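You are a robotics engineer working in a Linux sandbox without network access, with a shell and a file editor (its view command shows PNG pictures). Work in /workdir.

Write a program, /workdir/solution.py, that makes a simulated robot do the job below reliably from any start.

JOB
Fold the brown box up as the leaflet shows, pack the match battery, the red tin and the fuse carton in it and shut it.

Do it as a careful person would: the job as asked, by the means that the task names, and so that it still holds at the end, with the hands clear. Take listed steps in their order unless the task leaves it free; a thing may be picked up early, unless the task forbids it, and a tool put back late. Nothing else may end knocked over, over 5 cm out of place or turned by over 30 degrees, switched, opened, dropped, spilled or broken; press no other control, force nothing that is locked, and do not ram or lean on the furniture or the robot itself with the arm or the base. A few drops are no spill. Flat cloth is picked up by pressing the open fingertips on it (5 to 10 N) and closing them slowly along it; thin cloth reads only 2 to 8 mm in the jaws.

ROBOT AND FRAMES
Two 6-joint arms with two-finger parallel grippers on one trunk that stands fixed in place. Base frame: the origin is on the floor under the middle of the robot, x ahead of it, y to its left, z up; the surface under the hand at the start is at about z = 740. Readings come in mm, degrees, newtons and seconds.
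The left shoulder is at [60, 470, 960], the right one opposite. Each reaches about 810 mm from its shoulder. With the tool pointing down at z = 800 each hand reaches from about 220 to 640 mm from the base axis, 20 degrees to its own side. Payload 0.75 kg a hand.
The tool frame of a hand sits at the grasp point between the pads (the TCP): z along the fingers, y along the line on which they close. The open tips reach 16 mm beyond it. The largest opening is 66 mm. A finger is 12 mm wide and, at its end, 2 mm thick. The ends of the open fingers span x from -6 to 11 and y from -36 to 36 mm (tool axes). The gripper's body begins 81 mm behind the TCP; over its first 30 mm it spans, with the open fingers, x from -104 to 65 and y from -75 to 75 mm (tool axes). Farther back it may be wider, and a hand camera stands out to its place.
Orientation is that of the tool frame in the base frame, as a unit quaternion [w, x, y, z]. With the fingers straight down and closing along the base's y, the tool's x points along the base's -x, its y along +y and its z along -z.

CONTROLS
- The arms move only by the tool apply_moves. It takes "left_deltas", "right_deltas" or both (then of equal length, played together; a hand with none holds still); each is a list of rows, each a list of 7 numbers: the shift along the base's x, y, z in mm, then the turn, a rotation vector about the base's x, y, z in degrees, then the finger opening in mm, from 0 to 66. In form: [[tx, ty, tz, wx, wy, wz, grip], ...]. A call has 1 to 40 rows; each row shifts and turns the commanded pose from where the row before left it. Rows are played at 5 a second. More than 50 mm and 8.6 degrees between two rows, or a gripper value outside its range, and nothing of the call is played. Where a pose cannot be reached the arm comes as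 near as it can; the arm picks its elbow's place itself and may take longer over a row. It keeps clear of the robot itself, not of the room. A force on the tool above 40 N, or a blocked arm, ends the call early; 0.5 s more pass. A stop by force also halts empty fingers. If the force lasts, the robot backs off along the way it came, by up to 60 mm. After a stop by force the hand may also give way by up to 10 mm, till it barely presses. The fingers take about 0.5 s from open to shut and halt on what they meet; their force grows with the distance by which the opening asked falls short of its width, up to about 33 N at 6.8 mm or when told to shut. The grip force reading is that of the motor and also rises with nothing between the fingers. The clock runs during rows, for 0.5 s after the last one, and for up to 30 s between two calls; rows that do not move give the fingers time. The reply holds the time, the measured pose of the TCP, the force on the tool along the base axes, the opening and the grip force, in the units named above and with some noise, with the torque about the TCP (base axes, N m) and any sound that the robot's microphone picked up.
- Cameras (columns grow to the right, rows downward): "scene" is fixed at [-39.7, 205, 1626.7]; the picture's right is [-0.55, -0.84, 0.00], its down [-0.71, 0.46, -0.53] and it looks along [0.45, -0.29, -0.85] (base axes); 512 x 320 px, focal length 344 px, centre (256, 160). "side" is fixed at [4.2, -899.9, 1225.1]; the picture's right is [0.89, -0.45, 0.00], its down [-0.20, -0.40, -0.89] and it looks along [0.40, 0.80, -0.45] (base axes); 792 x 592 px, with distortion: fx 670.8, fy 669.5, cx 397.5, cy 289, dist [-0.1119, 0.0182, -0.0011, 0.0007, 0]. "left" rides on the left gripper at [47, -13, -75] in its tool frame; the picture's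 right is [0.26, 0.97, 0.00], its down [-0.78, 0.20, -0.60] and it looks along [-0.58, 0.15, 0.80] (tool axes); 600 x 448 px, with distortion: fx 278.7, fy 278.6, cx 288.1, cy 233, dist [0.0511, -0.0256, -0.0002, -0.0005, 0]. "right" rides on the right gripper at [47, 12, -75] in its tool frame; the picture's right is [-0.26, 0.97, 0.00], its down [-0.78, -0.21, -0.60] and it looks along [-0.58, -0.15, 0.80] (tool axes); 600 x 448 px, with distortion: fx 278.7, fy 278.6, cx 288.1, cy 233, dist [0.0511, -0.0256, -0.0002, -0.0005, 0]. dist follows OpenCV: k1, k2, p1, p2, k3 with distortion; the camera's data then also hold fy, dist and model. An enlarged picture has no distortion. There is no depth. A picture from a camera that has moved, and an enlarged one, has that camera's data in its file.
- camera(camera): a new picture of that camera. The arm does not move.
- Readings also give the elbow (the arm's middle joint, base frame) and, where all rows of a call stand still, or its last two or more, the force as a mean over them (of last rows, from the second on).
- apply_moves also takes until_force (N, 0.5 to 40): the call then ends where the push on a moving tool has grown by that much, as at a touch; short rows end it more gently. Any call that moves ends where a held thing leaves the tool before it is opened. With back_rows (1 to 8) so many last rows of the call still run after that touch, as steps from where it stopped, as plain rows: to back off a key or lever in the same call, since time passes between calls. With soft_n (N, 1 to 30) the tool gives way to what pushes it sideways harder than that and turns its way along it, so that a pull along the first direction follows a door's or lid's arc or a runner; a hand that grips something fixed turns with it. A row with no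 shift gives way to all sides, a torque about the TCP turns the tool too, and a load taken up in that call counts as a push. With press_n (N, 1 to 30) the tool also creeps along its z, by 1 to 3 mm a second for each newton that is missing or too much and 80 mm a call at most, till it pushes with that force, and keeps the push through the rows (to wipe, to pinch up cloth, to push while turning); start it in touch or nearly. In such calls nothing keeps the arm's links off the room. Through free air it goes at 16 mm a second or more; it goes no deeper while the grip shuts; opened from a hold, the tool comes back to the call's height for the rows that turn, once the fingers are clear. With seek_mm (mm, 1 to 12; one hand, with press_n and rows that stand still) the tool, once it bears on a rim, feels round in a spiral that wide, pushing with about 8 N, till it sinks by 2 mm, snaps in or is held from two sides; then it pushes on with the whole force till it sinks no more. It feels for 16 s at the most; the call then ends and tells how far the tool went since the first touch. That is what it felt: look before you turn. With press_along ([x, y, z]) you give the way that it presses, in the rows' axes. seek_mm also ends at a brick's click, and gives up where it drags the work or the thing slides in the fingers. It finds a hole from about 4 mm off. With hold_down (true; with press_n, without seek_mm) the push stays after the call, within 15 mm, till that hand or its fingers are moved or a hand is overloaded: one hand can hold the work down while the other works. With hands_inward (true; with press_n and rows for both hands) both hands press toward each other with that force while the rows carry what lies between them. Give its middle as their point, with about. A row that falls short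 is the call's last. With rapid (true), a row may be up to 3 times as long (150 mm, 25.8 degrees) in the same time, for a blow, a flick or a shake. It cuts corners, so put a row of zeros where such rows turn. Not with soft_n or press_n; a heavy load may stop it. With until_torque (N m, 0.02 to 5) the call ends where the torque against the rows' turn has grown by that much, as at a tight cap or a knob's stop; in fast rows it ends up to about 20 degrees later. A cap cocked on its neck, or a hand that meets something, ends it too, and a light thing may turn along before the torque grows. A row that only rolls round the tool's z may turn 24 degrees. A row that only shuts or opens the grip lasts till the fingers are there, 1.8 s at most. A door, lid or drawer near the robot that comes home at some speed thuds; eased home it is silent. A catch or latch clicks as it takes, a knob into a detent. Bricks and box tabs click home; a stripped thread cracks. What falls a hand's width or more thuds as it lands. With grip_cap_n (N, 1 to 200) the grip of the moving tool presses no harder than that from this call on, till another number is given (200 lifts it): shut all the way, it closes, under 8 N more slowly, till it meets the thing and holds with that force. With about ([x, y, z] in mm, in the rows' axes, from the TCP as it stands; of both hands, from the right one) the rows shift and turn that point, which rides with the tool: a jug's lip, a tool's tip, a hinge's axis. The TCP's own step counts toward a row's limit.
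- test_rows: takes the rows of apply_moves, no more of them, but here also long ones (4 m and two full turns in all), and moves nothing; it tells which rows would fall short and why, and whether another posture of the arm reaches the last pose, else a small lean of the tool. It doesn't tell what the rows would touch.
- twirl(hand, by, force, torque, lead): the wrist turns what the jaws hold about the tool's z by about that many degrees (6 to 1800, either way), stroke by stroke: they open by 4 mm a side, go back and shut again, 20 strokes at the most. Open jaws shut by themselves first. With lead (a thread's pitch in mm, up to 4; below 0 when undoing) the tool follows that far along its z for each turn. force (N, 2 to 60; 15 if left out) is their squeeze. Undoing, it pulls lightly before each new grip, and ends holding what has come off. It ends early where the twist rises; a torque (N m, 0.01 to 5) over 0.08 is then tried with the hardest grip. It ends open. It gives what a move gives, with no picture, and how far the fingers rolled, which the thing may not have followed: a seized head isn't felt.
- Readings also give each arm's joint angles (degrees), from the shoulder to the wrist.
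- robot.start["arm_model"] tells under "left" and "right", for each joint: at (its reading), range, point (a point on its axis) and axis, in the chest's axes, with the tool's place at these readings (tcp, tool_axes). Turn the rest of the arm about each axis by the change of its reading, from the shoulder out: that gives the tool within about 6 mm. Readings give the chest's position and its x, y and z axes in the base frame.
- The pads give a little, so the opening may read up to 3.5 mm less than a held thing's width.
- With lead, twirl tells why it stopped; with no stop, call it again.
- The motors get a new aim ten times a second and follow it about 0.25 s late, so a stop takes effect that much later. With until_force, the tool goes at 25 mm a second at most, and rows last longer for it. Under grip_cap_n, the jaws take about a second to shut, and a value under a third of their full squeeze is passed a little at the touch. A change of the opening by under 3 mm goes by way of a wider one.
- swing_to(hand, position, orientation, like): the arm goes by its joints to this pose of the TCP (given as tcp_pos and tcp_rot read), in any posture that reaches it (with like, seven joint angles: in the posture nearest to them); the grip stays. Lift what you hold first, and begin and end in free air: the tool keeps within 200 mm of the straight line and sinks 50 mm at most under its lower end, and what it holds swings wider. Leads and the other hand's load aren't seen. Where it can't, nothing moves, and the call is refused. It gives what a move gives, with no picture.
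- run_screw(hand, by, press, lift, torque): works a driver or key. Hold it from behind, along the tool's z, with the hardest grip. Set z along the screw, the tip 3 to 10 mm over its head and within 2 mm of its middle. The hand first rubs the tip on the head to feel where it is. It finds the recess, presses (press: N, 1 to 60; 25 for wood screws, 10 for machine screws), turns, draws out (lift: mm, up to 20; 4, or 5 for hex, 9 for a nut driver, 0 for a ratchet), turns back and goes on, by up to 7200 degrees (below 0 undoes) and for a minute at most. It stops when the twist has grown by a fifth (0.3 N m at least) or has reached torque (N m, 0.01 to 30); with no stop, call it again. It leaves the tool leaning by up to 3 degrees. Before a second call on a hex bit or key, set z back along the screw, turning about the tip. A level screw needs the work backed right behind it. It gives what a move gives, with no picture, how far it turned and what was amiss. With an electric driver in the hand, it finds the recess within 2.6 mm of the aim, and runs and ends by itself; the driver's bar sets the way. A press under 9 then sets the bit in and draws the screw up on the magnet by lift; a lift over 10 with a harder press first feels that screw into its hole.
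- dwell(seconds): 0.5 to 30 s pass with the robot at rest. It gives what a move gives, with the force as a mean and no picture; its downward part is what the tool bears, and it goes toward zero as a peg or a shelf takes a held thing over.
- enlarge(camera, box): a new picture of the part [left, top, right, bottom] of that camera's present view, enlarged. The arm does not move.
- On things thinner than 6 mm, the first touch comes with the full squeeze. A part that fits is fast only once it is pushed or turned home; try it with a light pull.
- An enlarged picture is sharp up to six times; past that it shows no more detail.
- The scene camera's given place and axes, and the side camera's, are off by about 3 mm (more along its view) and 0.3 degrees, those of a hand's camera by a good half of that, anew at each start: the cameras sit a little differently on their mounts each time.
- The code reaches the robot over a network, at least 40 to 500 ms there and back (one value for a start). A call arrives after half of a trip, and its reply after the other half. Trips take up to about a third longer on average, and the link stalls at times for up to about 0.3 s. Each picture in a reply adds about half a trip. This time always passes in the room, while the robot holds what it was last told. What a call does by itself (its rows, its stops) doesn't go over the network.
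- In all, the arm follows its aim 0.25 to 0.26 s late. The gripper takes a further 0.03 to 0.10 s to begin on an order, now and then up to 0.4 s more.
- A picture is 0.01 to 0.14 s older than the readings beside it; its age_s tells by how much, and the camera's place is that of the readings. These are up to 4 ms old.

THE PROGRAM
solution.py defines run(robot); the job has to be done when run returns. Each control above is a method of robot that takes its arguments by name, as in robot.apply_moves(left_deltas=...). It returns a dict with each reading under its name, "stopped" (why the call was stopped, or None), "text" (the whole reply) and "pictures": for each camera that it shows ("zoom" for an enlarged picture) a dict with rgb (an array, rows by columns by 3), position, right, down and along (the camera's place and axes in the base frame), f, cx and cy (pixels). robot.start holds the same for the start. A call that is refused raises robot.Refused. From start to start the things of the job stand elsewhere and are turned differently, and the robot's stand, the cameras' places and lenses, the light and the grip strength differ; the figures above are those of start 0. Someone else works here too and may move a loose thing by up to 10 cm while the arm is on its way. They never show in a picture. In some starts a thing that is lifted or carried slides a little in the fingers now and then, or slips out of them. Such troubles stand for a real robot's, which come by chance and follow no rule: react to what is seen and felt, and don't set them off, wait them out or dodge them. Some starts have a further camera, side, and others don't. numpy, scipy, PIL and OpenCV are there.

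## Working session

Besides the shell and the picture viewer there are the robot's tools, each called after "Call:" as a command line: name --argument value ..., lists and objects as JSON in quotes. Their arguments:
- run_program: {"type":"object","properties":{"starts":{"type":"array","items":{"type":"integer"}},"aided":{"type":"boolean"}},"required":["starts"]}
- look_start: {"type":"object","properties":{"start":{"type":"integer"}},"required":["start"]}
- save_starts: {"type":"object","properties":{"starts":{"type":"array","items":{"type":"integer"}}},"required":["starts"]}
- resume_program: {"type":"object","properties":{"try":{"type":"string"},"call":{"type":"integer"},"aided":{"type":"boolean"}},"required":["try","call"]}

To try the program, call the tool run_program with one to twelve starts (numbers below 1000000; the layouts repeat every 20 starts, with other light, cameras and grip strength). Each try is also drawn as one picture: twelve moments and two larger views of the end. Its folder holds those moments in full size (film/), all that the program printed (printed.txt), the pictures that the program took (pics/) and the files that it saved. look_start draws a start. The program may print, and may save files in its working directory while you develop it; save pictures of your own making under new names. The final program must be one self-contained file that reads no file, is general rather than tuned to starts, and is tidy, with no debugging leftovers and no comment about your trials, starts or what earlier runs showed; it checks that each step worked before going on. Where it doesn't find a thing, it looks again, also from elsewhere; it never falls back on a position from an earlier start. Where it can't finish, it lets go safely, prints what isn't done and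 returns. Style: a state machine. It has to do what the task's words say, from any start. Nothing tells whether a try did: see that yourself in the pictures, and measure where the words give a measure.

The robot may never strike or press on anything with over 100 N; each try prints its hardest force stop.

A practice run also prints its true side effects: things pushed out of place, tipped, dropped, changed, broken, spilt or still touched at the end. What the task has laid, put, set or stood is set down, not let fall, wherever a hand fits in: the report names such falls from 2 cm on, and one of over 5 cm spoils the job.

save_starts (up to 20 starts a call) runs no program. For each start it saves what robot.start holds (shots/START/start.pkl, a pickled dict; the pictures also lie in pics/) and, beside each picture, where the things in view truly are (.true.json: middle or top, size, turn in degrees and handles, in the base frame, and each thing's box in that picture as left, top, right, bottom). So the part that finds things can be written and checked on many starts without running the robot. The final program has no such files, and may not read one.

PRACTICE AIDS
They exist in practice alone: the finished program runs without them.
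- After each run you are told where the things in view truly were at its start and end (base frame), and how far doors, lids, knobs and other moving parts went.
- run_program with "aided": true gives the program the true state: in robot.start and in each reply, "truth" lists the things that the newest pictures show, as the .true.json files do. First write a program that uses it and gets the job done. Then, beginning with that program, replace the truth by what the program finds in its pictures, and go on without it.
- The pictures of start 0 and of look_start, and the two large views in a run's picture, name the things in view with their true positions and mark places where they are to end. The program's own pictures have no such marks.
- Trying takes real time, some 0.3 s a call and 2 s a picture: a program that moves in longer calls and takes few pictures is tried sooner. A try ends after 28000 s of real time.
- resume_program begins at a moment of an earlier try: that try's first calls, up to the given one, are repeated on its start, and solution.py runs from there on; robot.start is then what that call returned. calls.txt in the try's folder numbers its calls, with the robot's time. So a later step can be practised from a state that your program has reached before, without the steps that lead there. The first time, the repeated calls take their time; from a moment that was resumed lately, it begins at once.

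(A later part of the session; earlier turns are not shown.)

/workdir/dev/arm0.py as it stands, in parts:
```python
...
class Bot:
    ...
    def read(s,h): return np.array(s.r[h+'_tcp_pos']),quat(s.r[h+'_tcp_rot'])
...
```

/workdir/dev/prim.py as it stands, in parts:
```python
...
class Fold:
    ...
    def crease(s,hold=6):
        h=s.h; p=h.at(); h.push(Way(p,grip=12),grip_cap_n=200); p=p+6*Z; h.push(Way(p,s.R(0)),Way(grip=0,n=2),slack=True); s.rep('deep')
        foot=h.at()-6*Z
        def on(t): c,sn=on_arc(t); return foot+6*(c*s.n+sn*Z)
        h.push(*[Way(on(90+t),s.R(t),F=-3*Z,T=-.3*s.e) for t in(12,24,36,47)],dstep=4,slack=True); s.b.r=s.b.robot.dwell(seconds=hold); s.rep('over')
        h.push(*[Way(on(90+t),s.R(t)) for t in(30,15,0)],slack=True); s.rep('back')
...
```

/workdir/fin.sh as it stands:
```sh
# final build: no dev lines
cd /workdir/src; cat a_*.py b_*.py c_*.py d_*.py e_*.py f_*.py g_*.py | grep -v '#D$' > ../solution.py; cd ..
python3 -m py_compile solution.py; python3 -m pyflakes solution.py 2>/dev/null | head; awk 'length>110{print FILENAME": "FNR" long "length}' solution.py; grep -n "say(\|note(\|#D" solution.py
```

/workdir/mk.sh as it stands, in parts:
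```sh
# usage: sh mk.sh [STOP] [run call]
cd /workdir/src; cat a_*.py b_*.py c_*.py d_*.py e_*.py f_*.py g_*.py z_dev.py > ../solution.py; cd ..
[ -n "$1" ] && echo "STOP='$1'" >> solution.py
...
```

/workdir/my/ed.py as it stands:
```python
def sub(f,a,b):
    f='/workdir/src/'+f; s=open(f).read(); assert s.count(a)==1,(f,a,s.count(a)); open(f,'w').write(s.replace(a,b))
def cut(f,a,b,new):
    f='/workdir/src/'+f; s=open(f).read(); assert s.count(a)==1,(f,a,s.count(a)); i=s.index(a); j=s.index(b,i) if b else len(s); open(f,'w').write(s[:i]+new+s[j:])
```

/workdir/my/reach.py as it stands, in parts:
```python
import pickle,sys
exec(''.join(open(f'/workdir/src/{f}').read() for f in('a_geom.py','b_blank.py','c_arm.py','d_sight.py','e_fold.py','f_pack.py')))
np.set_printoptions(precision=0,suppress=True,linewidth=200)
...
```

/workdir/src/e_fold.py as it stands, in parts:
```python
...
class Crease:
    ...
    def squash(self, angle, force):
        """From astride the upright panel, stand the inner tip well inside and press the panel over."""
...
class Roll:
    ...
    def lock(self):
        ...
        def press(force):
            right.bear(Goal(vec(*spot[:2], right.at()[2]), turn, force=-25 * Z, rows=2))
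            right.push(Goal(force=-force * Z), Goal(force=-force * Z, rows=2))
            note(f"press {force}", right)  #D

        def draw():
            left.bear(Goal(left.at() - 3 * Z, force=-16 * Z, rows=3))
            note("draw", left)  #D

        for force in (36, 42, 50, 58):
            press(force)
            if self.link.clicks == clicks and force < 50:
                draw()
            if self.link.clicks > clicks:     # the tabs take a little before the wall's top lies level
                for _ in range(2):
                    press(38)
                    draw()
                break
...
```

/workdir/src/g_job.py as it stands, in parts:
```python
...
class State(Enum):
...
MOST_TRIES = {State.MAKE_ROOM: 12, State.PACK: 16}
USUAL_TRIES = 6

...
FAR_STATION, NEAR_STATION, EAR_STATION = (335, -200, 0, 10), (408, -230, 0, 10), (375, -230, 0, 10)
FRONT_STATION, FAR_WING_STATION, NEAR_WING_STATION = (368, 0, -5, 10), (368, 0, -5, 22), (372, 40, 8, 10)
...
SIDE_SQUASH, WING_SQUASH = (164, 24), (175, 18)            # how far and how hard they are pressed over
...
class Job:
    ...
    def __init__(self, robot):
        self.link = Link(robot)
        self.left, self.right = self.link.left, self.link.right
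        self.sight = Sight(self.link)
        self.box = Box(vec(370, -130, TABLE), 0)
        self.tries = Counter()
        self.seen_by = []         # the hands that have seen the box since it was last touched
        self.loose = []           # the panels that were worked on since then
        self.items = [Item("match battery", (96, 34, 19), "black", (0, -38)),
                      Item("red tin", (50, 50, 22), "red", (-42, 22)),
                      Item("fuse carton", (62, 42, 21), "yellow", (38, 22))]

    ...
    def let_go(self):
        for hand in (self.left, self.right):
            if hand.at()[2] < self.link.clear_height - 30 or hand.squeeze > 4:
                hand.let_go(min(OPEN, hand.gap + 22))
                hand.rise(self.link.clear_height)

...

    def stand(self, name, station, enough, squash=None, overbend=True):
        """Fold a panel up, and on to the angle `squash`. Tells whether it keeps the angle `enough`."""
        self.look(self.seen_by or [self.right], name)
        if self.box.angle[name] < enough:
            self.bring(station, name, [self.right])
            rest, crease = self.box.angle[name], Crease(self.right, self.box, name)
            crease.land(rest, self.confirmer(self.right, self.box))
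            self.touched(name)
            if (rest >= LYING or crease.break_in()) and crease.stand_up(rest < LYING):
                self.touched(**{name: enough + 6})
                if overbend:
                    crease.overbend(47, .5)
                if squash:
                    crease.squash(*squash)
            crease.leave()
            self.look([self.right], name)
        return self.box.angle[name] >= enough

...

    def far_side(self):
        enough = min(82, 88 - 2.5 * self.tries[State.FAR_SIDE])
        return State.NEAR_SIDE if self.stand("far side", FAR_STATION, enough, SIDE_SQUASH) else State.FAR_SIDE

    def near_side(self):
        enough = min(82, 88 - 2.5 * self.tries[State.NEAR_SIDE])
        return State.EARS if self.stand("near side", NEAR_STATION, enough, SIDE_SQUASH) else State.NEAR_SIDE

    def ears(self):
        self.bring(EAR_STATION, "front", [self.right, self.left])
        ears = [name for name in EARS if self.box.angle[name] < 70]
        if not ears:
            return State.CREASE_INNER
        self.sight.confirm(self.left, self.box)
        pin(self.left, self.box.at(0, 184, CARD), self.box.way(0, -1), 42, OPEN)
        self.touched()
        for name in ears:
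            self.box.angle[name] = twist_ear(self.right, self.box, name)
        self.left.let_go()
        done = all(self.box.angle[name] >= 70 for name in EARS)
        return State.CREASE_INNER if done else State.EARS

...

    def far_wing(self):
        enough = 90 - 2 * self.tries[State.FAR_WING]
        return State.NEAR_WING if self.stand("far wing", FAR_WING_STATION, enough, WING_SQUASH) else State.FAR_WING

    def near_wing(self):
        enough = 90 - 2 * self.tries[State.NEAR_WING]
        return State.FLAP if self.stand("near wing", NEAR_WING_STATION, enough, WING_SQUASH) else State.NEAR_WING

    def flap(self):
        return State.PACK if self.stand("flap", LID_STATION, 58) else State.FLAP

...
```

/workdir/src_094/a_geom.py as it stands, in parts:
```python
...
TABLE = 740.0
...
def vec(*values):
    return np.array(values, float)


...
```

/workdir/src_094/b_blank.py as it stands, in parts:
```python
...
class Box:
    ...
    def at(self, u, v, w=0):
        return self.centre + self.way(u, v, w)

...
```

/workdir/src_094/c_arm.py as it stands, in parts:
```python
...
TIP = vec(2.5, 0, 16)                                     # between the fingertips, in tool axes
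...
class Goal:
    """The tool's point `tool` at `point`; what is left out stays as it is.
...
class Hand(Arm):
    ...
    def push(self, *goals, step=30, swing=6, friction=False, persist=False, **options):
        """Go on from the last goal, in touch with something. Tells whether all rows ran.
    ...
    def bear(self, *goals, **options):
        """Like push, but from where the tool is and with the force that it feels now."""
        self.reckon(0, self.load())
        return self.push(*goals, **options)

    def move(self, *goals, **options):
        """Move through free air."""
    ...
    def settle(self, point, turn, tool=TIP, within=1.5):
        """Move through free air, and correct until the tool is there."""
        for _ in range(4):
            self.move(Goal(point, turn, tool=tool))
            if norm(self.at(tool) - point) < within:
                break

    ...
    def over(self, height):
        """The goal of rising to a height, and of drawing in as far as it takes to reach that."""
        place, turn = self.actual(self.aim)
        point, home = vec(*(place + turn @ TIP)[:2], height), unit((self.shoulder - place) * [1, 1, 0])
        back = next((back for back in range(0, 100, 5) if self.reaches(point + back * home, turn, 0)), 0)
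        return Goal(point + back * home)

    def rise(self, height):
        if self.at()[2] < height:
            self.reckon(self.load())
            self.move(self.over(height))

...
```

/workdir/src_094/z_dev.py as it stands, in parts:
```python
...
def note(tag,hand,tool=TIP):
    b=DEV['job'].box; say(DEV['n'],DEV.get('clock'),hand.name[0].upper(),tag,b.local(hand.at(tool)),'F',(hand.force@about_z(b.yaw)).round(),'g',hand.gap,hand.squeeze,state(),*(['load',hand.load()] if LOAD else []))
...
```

```bash
cd /workdir; cat src/f_pack.py; cat src/b_blank.py; cat my/rolls.py my/sides.py; ls runs | tail -12
```

```text
# ---------------------------------------------------------------- packing

GRASP_HEIGHT = 4.0    # of the fingertips over an item's underside


def clearance(point, outlines):
    """How far a point lies from the nearest of some outlines, seen from above."""
    return min([-cv2.pointPolygonTest(np.float32(outline[:, :2]), tuple(point[:2].tolist()), True)
                for outline in outlines] + [np.inf])


def grasp(hand, item, obstacles, pitches):
    """The most upright way, and of those the roomiest, to hold an item across its width, or None."""
    away = atan2(*(item.centre - hand.shoulder)[1::-1])
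    yaws = away + vec(0, 30, -30, 60, -60, 90) if item.round else [away + wrap(item.yaw - away, 180)]
    point, half = item.centre + GRASP_HEIGHT * Z, item.size[1] / 2 + 10

    def room(turn):
        return min(20, *[clearance(point + side * turn[:, 1], obstacles) for side in (-half, half)])

    for pitch in pitches:
        turns = [hand.easiest(point, leaning(upright(level(yaw)), level(yaw), pitch)) for yaw in yaws]
        turns = [turn for turn in turns
                 if room(turn) > 2 and all(hand.reaches(point + up * Z, turn) for up in (0, 70))]
        if turns:
            return max(turns, key=room)
    return None


def holds(hand):
    return 12 < hand.gap < 64 and hand.squeeze > 4


def pick_up(hand, item, turn, confirm):
    """Tells whether the item is in the hand."""
    point = item.centre + GRASP_HEIGHT * Z
    hand.travel(point + 60 * Z, turn, OPEN)
    confirm()
    hand.settle(point + 28 * Z, turn, within=2.5)
    hand.move(Goal(grip=item.size[1] + 20), Goal(point), step=12)
    note("around", hand)  #D
    hand.move(Goal(grip=0, rows=4), grip_cap_n=22)
    note("gripped", hand)  #D
    return holds(hand)


def carry(hand, item, turn, spot, yaw, lift):
    """Lift the held item, take it over a spot, turned as told or end for end, and set it down.

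    Tells whether it stayed in the hand.
    """
    point = spot + GRASP_HEIGHT * Z
    spins = range(-90, 91, 15) if item.round else [yaw - item.yaw + half for half in (0, 180)]
    choices = [(abs(wrap(spin)), about_z(spin) @ turn) for spin in spins]
    choices = [choice for choice in choices
               if all(hand.reaches(point + up * Z, choice[1], 1) for up in (0, lift))]
    if not choices:
        raise Trouble(f"the {item.name} cannot be set down there")
    turn = min(choices, key=lambda choice: choice[0])[1]
    hand.move(Goal(hand.at() + 30 * Z), step=20)
    if holds(hand):
        hand.move(Goal(vec(*hand.at()[:2], point[2] + lift)), Goal(point + lift * Z, turn), step=25)
    if holds(hand):
        hand.settle(point + 26 * Z, turn, within=3)
        hand.move(Goal(point + 4 * Z), Goal(point - Z), Goal(force=-5 * Z, rows=2), step=8)
    note("set", hand)  #D
    stayed = holds(hand)
    hand.push(Goal(force=-2 * Z, grip=min(OPEN, item.size[1] + 14), rows=3), grip_cap_n=FULL_GRIP)
    hand.rise(spot[2] + 80)
    return stayed


# ---------------------------------------------------------------- the lid

class Lid:
    """The right hand raises the lid from behind and braces it, the left one tucks the flap in."""

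    def __init__(self, link, box):
        self.link, self.left, self.right, self.box = link, link.left, link.right, box
        self.ahead = box.way(0, 1)

    def bent(self, back, lid, flap=None):
        return self.box.bent(back=back, lid=lid, flap=flap or self.box.angle["flap"])

    def on_lid(self, back, lid, distance):
        return self.bent(back, lid).on("lid", 0, PANELS["lid"].pivot[1] - distance, 0)

    def rolled(self, hand, roll):
        """Closing along the box's length, with the fingers pointing ahead by `roll`."""
        straight = hand.easiest(self.box.at(0, -60, 60), upright(self.box.way(1, 0)))
        return leaning(straight, self.ahead, roll)

    def finger(self, hand, gap, ahead):
        """The tip of the finger that is ahead (1) or behind (-1)."""
        return TIP + ahead * np.sign(self.rolled(hand, 0)[:, 1] @ self.ahead) * gap / 2 * Y

    def astride(self, hand, behind, ahead, **more):
        span = ahead - behind
        return Goal((ahead + behind) / 2, self.rolled(hand, atan2(span[2], span @ self.ahead)),
                    norm(span), **more)

    def hold_box(self):
        hand, spot = self.left, self.box.at(101.5, 46, 43)
        turn = leaning(hand.easiest(spot, upright(self.ahead)), -self.ahead, 50)
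        hand.travel(spot + self.box.way(0, 70, 60), turn, 26)
        hand.settle(spot + 30 * Z, turn, within=2.5)
        hand.move(Goal(spot), Goal(grip=0, rows=3), step=12)
        note("held", hand)  #D
        if not hand.pinches:
            raise Trouble("the side wall was missed")

    def haul(self, there):
        hand = self.left
        hand.settle(there.at(*self.box.local(hand.at())), about_z(there.yaw - self.box.yaw) @ hand.pose[1],
                    within=4)
        self.box = there
        self.release_box()

    def release_box(self):
        hand = self.left
        hand.bear(Goal(hand.at(), grip=20, rows=3))
        hand.move(Goal(hand.at() + self.box.way(0, 10, 14)), Goal(hand.at() + self.box.way(0, 80, 50)))

    def lift(self):
        """Raise the lid by its flap, far enough for it to stay off the table."""
        hand = self.right
        if not Crease(hand, self.box, "flap").pinch(self.box.angle["flap"], 18):
            raise Trouble("the flap was missed")

        def held(back, lid, flap):
            return Goal(self.bent(back, lid, flap).on("flap", 0, -301 - 19),
                        self.rolled(hand, 90 - back - lid - flap))

        arc = [held(8, 0, 82), held(20, 0, 72), held(33, 2, 64), held(45, 5, 60), held(56, 10, 58)]
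        hand.move(*arc, step=20)
        note("lifted", hand)  #D
        hand.move(arc[3], arc[2], held(24, 0, 68), Goal(grip=36, rows=3), step=20)
        hand.move(Goal(hand.at() + 55 * Z - 15 * self.ahead))
        self.link.clear_height = TABLE + 150
        note("let go", hand)  #D

    def polar(self, angle, radius):
        """The fingertips at an angle about the back wall's crease."""
        return Goal(self.box.at(0, -86.5 - radius * cos(angle), radius * sin(angle)))

    def raise_from_behind(self):
        """Get under the lid and push it up and over, so that it stays steep."""
        hand, turn = self.right, self.rolled(self.right, 62)
        start = self.box.at(0, -330, 34)
        hand.travel(self.box.at(0, -345, 64), turn, 0)
        hand.settle(start, turn, within=3)
        note("behind", hand)  #D
        hand.move(*[self.polar(*spot) for spot in ((10, 192), (25, 188), (40, 184), (55, 180), (70, 172))],
                  step=18)
        note("raised", hand)  #D
        hand.move(*[Goal(self.on_lid(*angles, 115)) for angles in ((78, 22), (86, 40), (89, 57))], step=18)
        note("over", hand)  #D
        hand.move(Goal(self.box.at(0, -110, 150)), Goal(self.box.at(0, -290, 140)))
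        note("away", hand)  #D

    def push_back_wall(self):
        """Come in low behind the raised lid and push the back wall upright."""
        hand, turn = self.right, self.rolled(self.right, 62)
        hand.move(Goal(self.box.at(0, -280, 34), turn, 0))
        hand.settle(self.box.at(0, -200, 31), turn, within=3)
        note("low", hand)  #D
        hand.move(*[self.polar(angle, 60) for angle in (*range(32, 89, 8), 93)], step=12)
        note("back up", hand)  #D

    def braced(self, lid, distance, height, **more):
        return self.astride(self.right, self.bent(90, lid).on("back", 0, -86.5 - height, 0),
                            self.on_lid(90, lid, distance), **more)

    def fold_over(self):
        hand = self.right
        tip, flatter = hand.at(), self.rolled(hand, 44)
        hand.move(Goal(tip, flatter), Goal(tip, flatter, 32, tool=self.finger(hand, 32, 1), rows=3))
        note("open", hand)  #D
        for state in ((45, 22, 34), (54, 35, 33), (61, 44, 32), (67, 46, 32)):
            hand.move(self.braced(*state, rows=4), persist=True)
            note("fold", hand)  #D

    def tucking(self, lid, flap, farther=0):
        """`farther` makes up for the box giving way."""
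        return self.astride(self.left, self.on_lid(90, lid, 143 - farther),
                            self.bent(90, lid, flap).on("flap", 0, -301 - 23, farther), rows=3)

    def pressing(self, lid, gap, **more):
        return Goal(self.on_lid(90, lid, 143), self.rolled(self.left, 0), gap,
                    tool=self.finger(self.left, gap, -1), **more)

    def tuck(self):
        """Bend the flap in and press the lid down; the box backs up against the bracing finger."""
        hand, rest = self.left, self.box.angle["flap"]
        brace = self.box.local(self.right.at(self.finger(self.right, self.right.gap, -1)))[1]
        say("   brace", brace)  #D
        self.box = self.box.moved(self.box.at(0, brace + 88), self.box.yaw)
        self.link.clear_height = TABLE + 205
        first = self.pressing(46, OPEN)
        hand.travel(first.point + 15 * Z, first.turn, OPEN, first.tool)
        hand.settle(first.point, first.turn, first.tool, within=2.5)
        for goal in (self.pressing(56, OPEN, rows=3), self.pressing(66, OPEN, rows=3),
                     self.tucking(66, rest - 12), self.tucking(65, 82), self.tucking(65, 103),
                     self.tucking(66, 103, 7), self.tucking(78, 103, 7), self.tucking(80, 100),
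                     self.pressing(80, 36, rows=5), self.pressing(90, 36, rows=4)):
            hand.move(goal, persist=True)
            note("tuck", hand, self.finger(hand, hand.gap, 1))  #D
        hand.push(Goal(force=-15 * Z, rows=3))
        note("home", hand)  #D

    def press_home(self):
        """Press down a lid whose flap is in the box."""
        spot = self.box.on("lid", 0, PANELS["lid"].pivot[1] - 143, 0)
        press_on(self.left, spot, self.rolled(self.left, 0), 10, 0)
        self.left.push(Goal(self.on_lid(90, 90, 143), rows=4), Goal(force=-20 * Z, rows=3))
        self.left.let_go(rise=5)
        self.left.rise(TABLE + 110)

    def withdraw(self):
        self.left.let_go(rise=5)
        self.left.rise(TABLE + 170)
        self.right.bear(Goal(self.right.at() + self.box.way(0, -8, 5), rows=2))
        self.right.move(Goal(self.right.at() + self.box.way(0, -90, 30)), Goal(self.box.at(0, -260, 170)))
        note("withdrawn", self.right)  #D

# ---------------------------------------------------------------- the blank
# Box frame: u across the box, v toward its front wall, w up from the table.

CARD = 3.0


def mirrored(outline):
    return [(-u, v) for u, v in outline[::-1]]


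def symmetric(half):
    return half + mirrored(half)


@dataclass
class Panel:
    parent: str
    pivot: tuple      # a point of its crease on the flat blank
    outward: tuple    # the way that it extends from the crease
    outline: list

    @property
    def length(self):
        """From the pivot straight out to the edge."""
        points = np.array(self.outline) - self.pivot
        out, aside = points @ self.outward, points @ (-self.outward[1], self.outward[0])
        return max(np.interp(0, *zip(*sorted([(aside[i - 1], out[i - 1]), (aside[i], out[i])])))
                   for i in range(len(out)) if aside[i - 1] * aside[i] < 0)


SIDE = [(101.5, -83), (152, -83), (152, 83), (101.5, 83)]
FRONT_EAR = [(104.5, 83), (150, 83), (150, 124), (140.3, 143.5), (104.5, 143.5)]
BACK_EAR = [(104.5, -83), (104.5, -141), (140.3, -141), (150, -121.5), (150, -83)]
WING = [(97, -295), (139.3, -277.5), (139.3, -190.5), (131, -174), (124, -162), (114, -151),
        (104, -144.5), (97, -143.5)]
PANELS = {
    "base": Panel(None, (0, 0), (0, 1), symmetric([(101.5, -86.5), (101.5, 86.5)])),
    "far side": Panel("base", (101.5, 0), (1, 0), SIDE),
    "near side": Panel("base", (-101.5, 0), (-1, 0), mirrored(SIDE)),
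    "far front ear": Panel("far side", (127, 83), (0, 1), FRONT_EAR),
    "near front ear": Panel("near side", (-127, 83), (0, 1), mirrored(FRONT_EAR)),
    "far back ear": Panel("far side", (127, -83), (0, -1), BACK_EAR),
    "near back ear": Panel("near side", (-127, -83), (0, -1), mirrored(BACK_EAR)),
    "front": Panel("base", (0, 86.5), (0, 1), symmetric([(102.5, 86.5), (102.5, 137.5)])),
    "top": Panel("front", (0, 137.5), (0, 1), symmetric([(98.5, 137.5), (98.5, 144.4)])),
    "inner": Panel("top", (0, 144.4), (0, 1), symmetric(
        [(98.5, 144.4), (95.7, 194), (73.5, 194), (71.5, 197.3), (41, 197.3), (39, 194)])),
    "back": Panel("base", (0, -86.5), (0, -1), symmetric([(101.5, -137.6), (101.5, -86.5)])),
    "lid": Panel("back", (0, -137.6), (0, -1), symmetric([(97, -301), (97, -137.6)])),
    "far wing": Panel("lid", (97, -232), (1, 0), WING),
    "near wing": Panel("lid", (-97, -232), (-1, 0), mirrored(WING)),
    "flap": Panel("lid", (0, -301), (0, -1), symmetric([(80, -344), (91.5, -301)])),
}


@dataclass
class Box:
    centre: np.ndarray    # the middle of the base's underside
    yaw: float
    angle: dict = field(default_factory=lambda: dict.fromkeys(PANELS, 0.0))

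    def way(self, u, v, w=0):
        return about_z(self.yaw) @ vec(u, v, w)

    def at(self, u, v, w=0):
        return self.centre + self.way(u, v, w)

    def local(self, point):
        return (point - self.centre) @ about_z(self.yaw)

    def moved(self, centre, yaw):
        return Box(vec(*centre[:2], self.centre[2]), yaw, dict(self.angle))

    def frames(self):
        """For each panel the turn and shift that take the flat blank's points to their places."""
        frames = {"base": (about_z(self.yaw), self.centre)}
        for name, panel in PANELS.items():
            if panel.parent:
                turn, shift = frames[panel.parent]
                pivot = vec(*panel.pivot, CARD / 2)
                fold = turn_by(self.angle[name] * vec(panel.outward[1], -panel.outward[0], 0))
                frames[name] = turn @ fold, shift + turn @ (pivot - fold @ pivot)
        return frames

    def on(self, name, u, v, w=CARD / 2):
        turn, shift = self.frames()[name]
        return shift + turn @ vec(u, v, w)

    def corners(self):
        """The corners of every panel."""
        return [shift + np.array([(u, v, CARD / 2) for u, v in PANELS[name].outline]) @ turn.T
                for name, (turn, shift) in self.frames().items()]

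    @property
    def raised(self):
        """The lid's angle with the table: 180 when it is shut."""
        return self.angle["back"] + self.angle["lid"]

    def bent(self, **angles):
        return Box(self.centre, self.yaw, {**self.angle, **angles})

    @staticmethod
    def shades(view):
        """How much each pixel speaks for lying on the box, and for lying beside it."""
        return view.card - view.mat, view.mat - view.card


# ---------------------------------------------------------------- the things to pack

@dataclass
class Item:
    name: str
    size: tuple                 # length, width and height
    colour: str
    berth: tuple                # its place in the box
    centre: np.ndarray = None   # the middle of its underside
    yaw: float = 0.0            # the way that its length lies
    dropped: bool = False       # it slipped from the fingers and has not been set down since

    @property
    def round(self):
        return self.size[0] == self.size[1]

    def moved(self, centre, yaw):
        return replace(self, centre=vec(*centre[:2], self.centre[2]), yaw=yaw)

    @property
    def footprint(self):
        ring = ([level(angle) for angle in range(0, 360, 20)] if self.round
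                else [X + Y, Y - X, -X - Y, X - Y])
        return self.centre + (np.array(ring) * self.size / 2) @ about_z(self.yaw).T

    def corners(self):
        """The corners of every face."""
        low = self.footprint
        high = low + self.size[2] * Z
        return [high] + [np.array([low[i - 1], low[i], high[i], high[i - 1]]) for i in range(len(low))]

    def shades(self, view):
        """How much each pixel speaks for lying on the item, and for lying beside it."""
        own, ground = getattr(view, self.colour), view.mat + view.card
        if self.colour == "black":
            ground, labelled = ground * (1 - own), np.maximum(own, .2 * view.plain)
        else:
            labelled = 1.45 * own + .2 * view.plain * (1 - view.black)
        others = (view.red + view.yellow) * (1 - own)
        return labelled + .65 * view.pale * ground - ground - others, ground - own
import re,sys,glob
for d in sorted(sum([glob.glob(f'runs/{p}*') for p in sys.argv[1:]],[])):
    ang={}; out=[]
    try: L=open(d+'/dbg.txt').read().split('\n')
    except: continue
    look=''
    for l in L:
        t=l.split('TRUE')[1] if 'LOOK' in l and 'TRUE' in l else (l if 'LOOK' not in l else '')
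        for k,v in re.findall(r'(\w+):(-?\d+)',t): ang[k]=int(v)
        if 'LOOK' in l and 'TRUE' in l and '|' in l.split('TRUE')[0]:
            e=[float(x) for x in l.split('TRUE')[0].split('|')[1].split()]; tr=[float(x) for x in l.split('TRUE')[1].split('|')[1].split()[:3]]
            look='est-true %.1f %.1f %.1f'%tuple(a-b for a,b in zip(e,tr))
        if 'L behind the front' in l: print('##',d,look,'fs',ang.get('fs'),'ns',ang.get('ns')); out=[]
        if ' L roll' in l:
            F=re.search(r'F \[(.*?)\]',l)[1].split(); g=re.search(r' g (\S+)',l)[1]
            out.append((ang.get('front'),ang.get('top',0),ang.get('inner'),ang.get('ffe'),ang.get('nfe'),ang.get('fs'),ang.get('ns'),int(float(F[2])),round(float(g))))
        if ' L rolled' in l:
            for n,r in zip('front top inner ffe nfe fs ns Fz gap'.split(),zip(*out)):
                if n in('front','inner','top','ffe','nfe','Fz','gap','fs'): print('   %5s'%n,' '.join('%4d'%x for x in r))
        if re.search(r' (R press \d|L draw)|click',l): print('    ',l[:150])
import re,sys,glob
for d in sorted(sum([glob.glob(f'runs/{p}*') for p in sys.argv[2:]],[])):
    ang={}; cur=None; out=[]; print('##',d)
    for l in open(d+'/dbg.txt').read().split('\n')+['===== END']:
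        if l.startswith('====='):
            if cur and out: print('  ',cur,' '.join(out))
            cur={'FAR_SIDE':'fs','NEAR_SIDE':'ns','FAR_WING':'fw','NEAR_WING':'nw','FLAP':'flap','CREASE_INNER':'inner'}.get(l.split()[-1]); out=[]
            if cur not in sys.argv[1].split(','): cur=None
            continue
        t=l.split('TRUE')[1] if 'LOOK' in l and 'TRUE' in l else (l if 'LOOK' not in l else '')
        for k,v in re.findall(r'(\w+):(-?\d+)',t): ang[k]=int(v)
        if not cur: continue
        m=re.match(r'\d+ [\d.]+   (\w+) in \[(.*?)\] out \[(.*?)\] phi (\S+) F \[(.*?)\] g (\S+) (\S+)',l)
        if m and m[1] in('over','130','151','squashed'):
            out.append('%s %d(in %.0f,%.0f F%.0f)'%(m[1][:3],ang.get(cur,0),*map(float,m[2].split()),float(m[5].split()[2])) if m[1]!='over' else 'over %d'%ang.get(cur,0))
        if 'force on the tool' in l: out.append('STOP')
        if 'TROUBLE' in l: out.append(l)
        if 'LOOK' in l and out:
            e=re.search(cur+r':(\d+)',l.split('TRUE')[0]); out.append('=> %s/%s'%(e and e[1],ang.get(cur)))
    
094_start58
094_start59
094_start60
094_start67
095_start46
095_start47
095_start48
095_start53
095_start54
095_start55
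095_start57
095_start67
```

```bash
cd /workdir; python3 my/rolls.py 095 | grep -v "^ *\(front\|top\|inner\|ffe\|nfe\|fs\|Fz\|gap\) " ; cat my/ed.py; sed -n 1,85p src/a_geom.py | head -40
```

```text
## runs/095_start46 est-true -2.8 1.6 0.8 fs 78 ns 86
     407 655.1 R press 36 [-84.9  80.8  56.2] F [ 5. 14. 26.] g 10.3 1.3 inner:118 top:61 | 372 0 -5
     408 656.4 L draw [52.9 81.  16.5] F [ 5. -5. 13.] g 8.8 13.9 inner:108 top:72 fs:88 | 372 0 -5
        >> 409 heard: click, click
     410 658.8 R press 42 [-84.3  80.   53.4] F [ 0.  0. 36.] g 10.4 0.8 inner:98 top:82 ns:89 | 372 0 -5
     412 661.4 R press 38 [-85.   80.5  53.2] F [1. 1. 4.] g 10.0 0.1 inner:91 top:90 | 372 0 -5
     413 662.9 L draw [52.4 81.9 14.5] F [ 7. -6. 14.] g 8.8 13.4  | 372 1 -5
     415 665.3 R press 38 [-84.9  79.1  52.3] F [-0.  1. 28.] g 10.1 0.2  | 372 1 -5
     416 666.6 L draw [52.1 82.3 12.1] F [-3. -0. 17.] g 9.0 14.0 inner:88 top:93 | 372 1 -5
## runs/095_start47 est-true -1.9 -2.6 -0.5 fs 84 ns 87
     389 724.7 R press 36 [-86.1  80.3  58.2] F [ 0.  4. 24.] g 10.0 0.8 fs:88 inner:119 top:61 ns:88 | 371 0 -6 tilt 1
     390 726.2 L draw [43.5 79.2  8. ] F [ 3. -2. 15.] g 8.5 17.4 inner:114 top:66 | 371 0 -6
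        >> 392 heard: click, click
     392 729.1 R press 42 [-86.1  78.6  55.5] F [ 1.  1. 38.] g 10.0 0.4 inner:98 top:82 | 371 0 -6
     394 732.0 R press 38 [-85.8  79.9  55. ] F [-1. -4. 39.] g 10.0 0.2 inner:93 top:88 | 371 0 -6 tilt 1
     395 733.6 L draw [43.8 79.4  5.2] F [-6.  6. 19.] g 8.5 17.2 inner:89 top:91 | 371 0 -6 tilt 1
     397 736.6 R press 38 [-85.7  79.8  55. ] F [ 0. -2.  5.] g 10.0 1.1 fs:90 inner:86 top:94 ns:90 | 371 0 -6 tilt 1
     398 738.1 L draw [43.9 79.5  4.9] F [ 2. -0. 13.] g 8.5 17.5  | 371 0 -6 tilt 1
## runs/095_start48 est-true 3.1 -3.4 0.0 fs 83 ns 84
     406 610.1 R press 36 [-85.5  79.4  57.1] F [ 5. 13. 26.] g 10.1 0.2 top:63 ns:88 inner:116 fs:88 | 366 2 -6
     407 611.3 L draw [47.3 79.7  8.2] F [ 3. -4. 14.] g 9.2 9.6 top:78 inner:102 | 366 2 -5
        >> 408 heard: click, click
     409 613.5 R press 42 [-85.   78.3  54.2] F [-3. -5. 35.] g 10.1 0.4 top:87 inner:93 | 366 2 -5
     411 615.6 R press 38 [-85.   79.4  54.1] F [-1.  0.  3.] g 9.5 0.0 top:91 inner:89 | 366 2 -5 tilt 1
     412 616.8 L draw [47.6 80.1  6.4] F [ 2. -0. 14.] g 8.8 9.2  | 366 2 -5
     414 619.0 R press 38 [-84.8  78.3  53.8] F [ 3. 10. 31.] g 9.6 0.1  | 366 2 -5
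     415 620.2 L draw [47.7 80.   4.4] F [ 2. -3. 15.] g 9.0 10.4 top:94 ns:90 inner:87 fs:90 | 366 2 -5
## runs/095_start53 est-true 2.0 1.9 0.2 fs 82 ns 87
     493 738.1 R press 36 [-87.3  79.7  56.2] F [ 4. 11. 23.] g 10.1 1.1 inner:119 top:60 ns:88 | 375 1 -5 tilt 1
     494 739.3 L draw [51.8 85.4 11.2] F [ 5. -3. 11.] g 8.5 15.2 inner:116 top:64 | 375 1 -5
     496 741.6 R press 42 [-86.3  79.6  54.3] F [-4. -7. 38.] g 9.1 0.1 inner:101 top:80 | 375 1 -5
        >> 497 heard: click, click | stopped in row 1 (right hand): the force on the tool passed its limit at 40 N (the readings are from after the stop); 
     497 742.4 L draw [51.8 85.5  9.3] F [ 1. -1.  4.] g 8.7 15.5  | 375 1 -5 tilt 1
     499 744.6 R press 38 [-86.3  79.   54.3] F [-1. -1. 26.] g 9.6 0.1  | 375 1 -5
     500 745.8 L draw [52.  85.5  9.2] F [-0.  0. 16.] g 8.7 14.4  | 375 1 -5
     502 748.0 R press 38 [-86.   79.   54.1] F [ 0.  2. 40.] g 9.5 0.0  | 375 1 -5
     503 749.3 L draw [52.3 85.5  8.5] F [-1.  1. 20.] g 8.7 15.0 inner:98 top:82 | 375 1 -5
## runs/095_start54 est-true 1.7 1.6 0.1 fs 85 ns 86
     356 638.0 R press 36 [-87.1  77.7  55.7] F [ 2.  9. 24.] g 9.7 0.0 top:60 inner:119 ns:89 | 383 -2 -5 tilt 3
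     357 639.5 L draw [52.6 85.7  7.2] F [ 7. -6. 12.] g 8.6 14.6 top:66 back:0 inner:114 | 384 -1 -4
        >> 359 heard: click, click | stopped in row 3 (right hand): the force on the tool passed its limit at 40 N (the readings are from after the stop); 
     359 642.5 R press 42 [-86.   76.9  53.7] F [1. 1. 4.] g 9.4 0.1 top:80 inner:100 | 384 -1 -4
     361 645.2 R press 38 [-85.5  76.6  53.5] F [ -3. -10.  28.] g 9.7 0.0  | 384 -1 -4
     362 646.8 L draw [52.7 86.2  5.5] F [-1.  0. 13.] g 8.4 14.2  | 384 -1 -4
     364 649.5 R press 38 [-85.9  78.7  52.9] F [1. 0. 4.] g 9.8 0.5 top:90 inner:91 | 384 0 -4 tilt 1
     365 651.0 L draw [53.3 86.3  4.7] F [ 1. -2. 14.] g 8.5 14.3  | 384 0 -4 tilt 1
## runs/095_start55 est-true -2.8 -0.5 0.6 fs 84 ns 87
     382 585.4 R press 36 [-86.9  78.7  56.3] F [-0.  6. 18.] g 10.7 0.7 top:61 inner:119 | 385 -1 -5 tilt 2
     383 586.6 L draw [54.5 84.1 11.1] F [ 6. -6. 12.] g 8.9 10.8 top:66 ns:88 inner:114 | 386 0 -5
        >> 385 heard: click, click | stopped in row 3 (right hand): the force on the tool passed its limit at 40 N (the readings are from after the stop); 
     385 589.2 R press 42 [-85.7  78.6  53.9] F [0. 0. 4.] g 10.2 0.0 top:84 inner:97 | 386 0 -4 tilt 1
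     387 591.4 R press 38 [-85.7  78.4  53.7] F [ 1.  2. 30.] g 10.5 0.1  | 386 1 -5
     388 592.5 L draw [54.7 85.2  8.6] F [ 1. -0. 11.] g 9.0 10.9  | 386 1 -5
     390 594.7 R press 38 [-85.3  79.1  52.9] F [-4. -5. 33.] g 10.1 0.0 top:89 inner:91 | 386 1 -5 tilt 1
     391 595.9 L draw [54.8 85.4  4.9] F [ 2. -3. 18.] g 8.8 11.1 fs:89 top:91 inner:89 | 386 1 -5 tilt 1
## runs/095_start57 est-true 6.8 -4.0 -0.3 fs 82 ns 84
     393 594.5 R press 36 [-86.7  80.   55.5] F [ 3.  8. 31.] g 9.8 0.3 inner:108 top:72 | 370 6 -4 tilt 3
     394 595.8 L draw [54.2 85.9 11.4] F [-0.  2.  9.] g 9.0 10.3 back:0 inner:102 top:79 | 371 8 -3
        >> 395 heard: click, click
     396 598.0 R press 42 [-85.   80.6  54.3] F [-0. -0.  3.] g 9.3 0.0 ns:89 inner:98 top:82 fs:89 | 371 8 -3 tilt 1
     398 600.2 R press 38 [-84.7  79.5  54. ] F [ 4.  9. 28.] g 9.7 0.3  | 371 8 -3
     399 601.4 L draw [54.6 85.8 10. ] F [-0.  1. 14.] g 9.0 11.1  | 371 8 -3
     401 603.7 R press 38 [-84.5  80.1  53.6] F [ 0. -2. 36.] g 9.5 0.0 inner:95 top:86 | 371 8 -3 tilt 1
     402 604.9 L draw [54.3 86.   4.5] F [-1. -1. 13.] g 9.2 11.2  | 371 8 -3 tilt 1
## runs/095_start67 est-true -1.3 -1.9 -0.5 fs 84 ns 84
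     448 647.8 R press 36 [-85.9  76.5  55.4] F [ 5. 16. 22.] g 9.9 0.1 top:60 | 382 2 -6 tilt 1
     449 649.0 L draw [54.8 85.3 13.3] F [-4.  3. 14.] g 8.6 11.8  | 382 2 -6
     451 651.1 R press 42 [-84.8  78.1  55.8] F [-1. -2.  5.] g 10.6 0.7  | 382 2 -7 tilt 1
     452 652.3 L draw [55.4 85.3 12.8] F [ 2.  0. 14.] g 8.7 12.3  | 382 2 -7
     454 654.3 R press 50 [-84.5  78.   55.7] F [-2. -6.  2.] g 9.9 0.7 inner:119 | 382 2 -7
     456 656.3 R press 58 [-84.6  78.1  55.6] F [-1. -2.  5.] g 10.0 0.0  | 382 2 -7
## runs/095_start67 est-true -1.8 -1.8 0.2 fs 87 ns 86
     522 741.8 R press 36 [-87.5  79.4  59. ] F [ 2.  6. 30.] g 9.6 0.0 back:-1 top:61 | 379 3 -5 tilt 3
     523 743.0 L draw [59.9 87.7 12.3] F [0. 2. 8.] g 8.6 18.8 inner:117 top:63 | 382 7 -3
     525 745.1 R press 42 [-85.6  79.7  56.9] F [ 1.  2. 36.] g 10.0 0.5 inner:108 top:72 | 382 7 -2 tilt 1
        >> 526 heard: click, click
     526 746.3 L draw [59.4 88.6  9.6] F [ 7. -8. 16.] g 8.6 18.9 inner:95 top:86 | 382 8 -2 tilt 1
     528 748.3 R press 38 [-85.3  78.8  56. ] F [ 0. -1.  3.] g 10.0 0.5 inner:91 top:90 | 382 8 -2 tilt 1
     529 749.5 L draw [59.5 88.5  9.3] F [-3.  3. 12.] g 8.5 18.6  | 382 8 -2 tilt 1
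     531 751.6 R press 38 [-85.2  78.9  55.4] F [-3. -8. 32.] g 9.5 0.3  | 382 8 -3
     532 752.7 L draw [60.2 88.3  9. ] F [ 1. -2. 20.] g 8.5 19.0 top:91 | 382 8 -3
def sub(f,a,b):
    f='/workdir/src/'+f; s=open(f).read(); assert s.count(a)==1,(f,a,s.count(a)); open(f,'w').write(s.replace(a,b))
def cut(f,a,b,new):
    f='/workdir/src/'+f; s=open(f).read(); assert s.count(a)==1,(f,a,s.count(a)); i=s.index(a); j=s.index(b,i) if b else len(s); open(f,'w').write(s[:i]+new+s[j:])
"""Fold the brown box, pack the battery, the tin and the carton in it, and shut it.

Lengths are in mm, angles in degrees and forces in N, in the base frame unless told otherwise.
"""
import re
from collections import Counter
from contextlib import suppress
from dataclasses import dataclass, field, replace
from enum import Enum

import cv2
import numpy as np
from scipy import ndimage
from scipy.spatial.transform import Rotation

X, Y, Z = np.eye(3)
TABLE = 740.0


class Trouble(Exception):
    """A step that cannot be finished."""


# ---------------------------------------------------------------- geometry

def vec(*values):
    return np.array(values, float)


def norm(v):
    return float(np.linalg.norm(v))


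def unit(v):
    return np.asarray(v, float) / norm(v)


def cos(angle):
    return np.cos(np.radians(angle))
```

```bash
cd /workdir; cp -r src src_095; cat > /tmp/e1.py <<'EOF'
exec(open('/workdir/my/ed.py').read())
cut('e_fold.py','        for force in (36, 42, 50, 58):',None,'''        for force in (36, 42, 46):
            press(force)
            if self.link.clicks == clicks:
                left.bear(Goal(left.at() - 3 * Z, force=-16 * Z, rows=3))
                note("draw", left)  #D
            if self.link.clicks > clicks:
                break
        press(28)
        self.stand_on_top()       # the tabs take a little before the wall's top lies level
        for _ in range(2):
            left.push(Goal(force=-30 * Z, rows=3))
            note("draw top", left)  #D
            press(36)
        for hand in (left, right):
            hand.let_go(rise=10)
        right.rise(TABLE + 110)
        return self.link.clicks > clicks

    def stand_on_top(self):
        """The left fingers leave the doubled wall and stand on it, toward its inner edge."""
        hand = self.left
        spot = vec(*hand.at(TIP - 30 * Z)[:2], TABLE + 55) - 1.5 * self.out
        hand.let_go(24, 2)
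        hand.move(Goal(spot + 14 * Z), Goal(spot + 12 * Z, self.straight, 0, rows=2), step=20)
        hand.settle(spot + 8 * Z, self.straight)
        hand.push(Goal(spot, rows=2))
        note("draw on top", hand)  #D
''')
cut('e_fold.py','        def draw():','        for force in (36, 42, 46)','')
sub('g_job.py','USUAL_TRIES = 6','USUAL_TRIES = 8')
sub('g_job.py','''        self.tries = Counter()
''','''        self.tries = Counter()    # of each state
        self.bends = Counter()    # how often each panel has been bent over
''')
sub('g_job.py','''    def stand(self, name, station, enough, squash=None, overbend=True):
        """Fold a panel up, and on to the angle `squash`. Tells whether it keeps the angle `enough`."""
''','''    def stand(self, name, station, wanted, squash=None, overbend=True):
        """Fold a panel up and press it over. Tells whether it keeps the wanted angle.

        A little less will do where the card has sprung back several times.
        """
        enough = wanted - 2 * max(0, self.bends[name] - 1)
''')
sub('g_job.py','''                    crease.squash(*squash)
''','''                    crease.squash(*squash)
                self.bends[name] += 1
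''')
cut('g_job.py','    def far_side(self):','    def ears(self):','''    def far_side(self):
        done = self.stand("far side", FAR_STATION, 82, SIDE_SQUASH)
        return State.NEAR_SIDE if done else State.FAR_SIDE

    def near_side(self):
        done = self.stand("near side", NEAR_STATION, 82, SIDE_SQUASH)
        return State.EARS if done else State.NEAR_SIDE

''')
cut('g_job.py','    def far_wing(self):','    def flap(self):','''    def far_wing(self):
        done = self.stand("far wing", FAR_WING_STATION, 87, WING_SQUASH)
        return State.NEAR_WING if done else State.FAR_WING

    def near_wing(self):
        done = self.stand("near wing", NEAR_WING_STATION, 87, WING_SQUASH)
        return State.FLAP if done else State.NEAR_WING

''')
sub('z_dev.py','CAP=4','CAP=6')
EOF
python3 /tmp/e1.py; sh fin.sh; sh mk.sh ''; tail -45 src/e_fold.py; grep "=====" runs/095_start53/dbg.txt runs/095_start57/dbg.txt runs/095_start67/dbg.txt| grep FRONT
```

```text
solution.py: 748 long 112
        self.left.push(Goal(grip=0, rows=3))
        note("rolled", self.left)  #D
        return 4 < self.left.gap < 14

    def lock(self):
        """Tells whether the tabs clicked home."""
        left, right, clicks = self.left, self.right, self.link.clicks
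        spot, turn = self.box.at(-86, 82, 57), leaning(upright(self.out), self.out, 20)
        right.move(Goal(self.box.at(-92, -35, 85), turn, 10), Goal(spot + 20 * Z))
        right.settle(spot + 8 * Z, turn)
        left.push(Goal(grip=0, rows=5), grip_cap_n=9)
        right.push(Goal(spot))

        def press(force):
            right.bear(Goal(vec(*spot[:2], right.at()[2]), turn, force=-25 * Z, rows=2))
            right.push(Goal(force=-force * Z), Goal(force=-force * Z, rows=2))
            note(f"press {force}", right)  #D

        for force in (36, 42, 46):
            press(force)
            if self.link.clicks == clicks:
                left.bear(Goal(left.at() - 3 * Z, force=-16 * Z, rows=3))
                note("draw", left)  #D
            if self.link.clicks > clicks:
                break
        press(28)
        self.stand_on_top()       # the tabs take a little before the wall's top lies level
        for _ in range(2):
            left.push(Goal(force=-30 * Z, rows=3))
            note("draw top", left)  #D
            press(36)
        for hand in (left, right):
            hand.let_go(rise=10)
        right.rise(TABLE + 110)
        return self.link.clicks > clicks

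    def stand_on_top(self):
        """The left fingers leave the doubled wall and stand on it, toward its inner edge."""
        hand = self.left
        spot = vec(*hand.at(TIP - 30 * Z)[:2], TABLE + 55) - 1.5 * self.out
        hand.let_go(24, 2)
        hand.move(Goal(spot + 14 * Z), Goal(spot + 12 * Z, self.straight, 0, rows=2), step=20)
        hand.settle(spot + 8 * Z, self.straight)
        hand.push(Goal(spot, rows=2))
        note("draw on top", hand)  #D
runs/095_start53/dbg.txt:===== 436 656.9 FRONT
runs/095_start57/dbg.txt:===== 339 516.1 FRONT
runs/095_start67/dbg.txt:===== 390 569.1 FRONT
runs/095_start67/dbg.txt:===== 466 670.5 FRONT
```

```bash
cd /workdir; sed -i 's/hand.at(TIP - 30 \* Z)\[:2\], TABLE + 55/hand.at(TIP - 20 * Z)[:2], TABLE + 55/' src/e_fold.py; sh fin.sh; sed -n 748p solution.py; sh mk.sh ''
```

```text
solution.py: 748 long 112
        belied = np.any([np.all(sample(image, line) > .5, 0) for image in (view.mat, view.card - view.pale)], 0)
```

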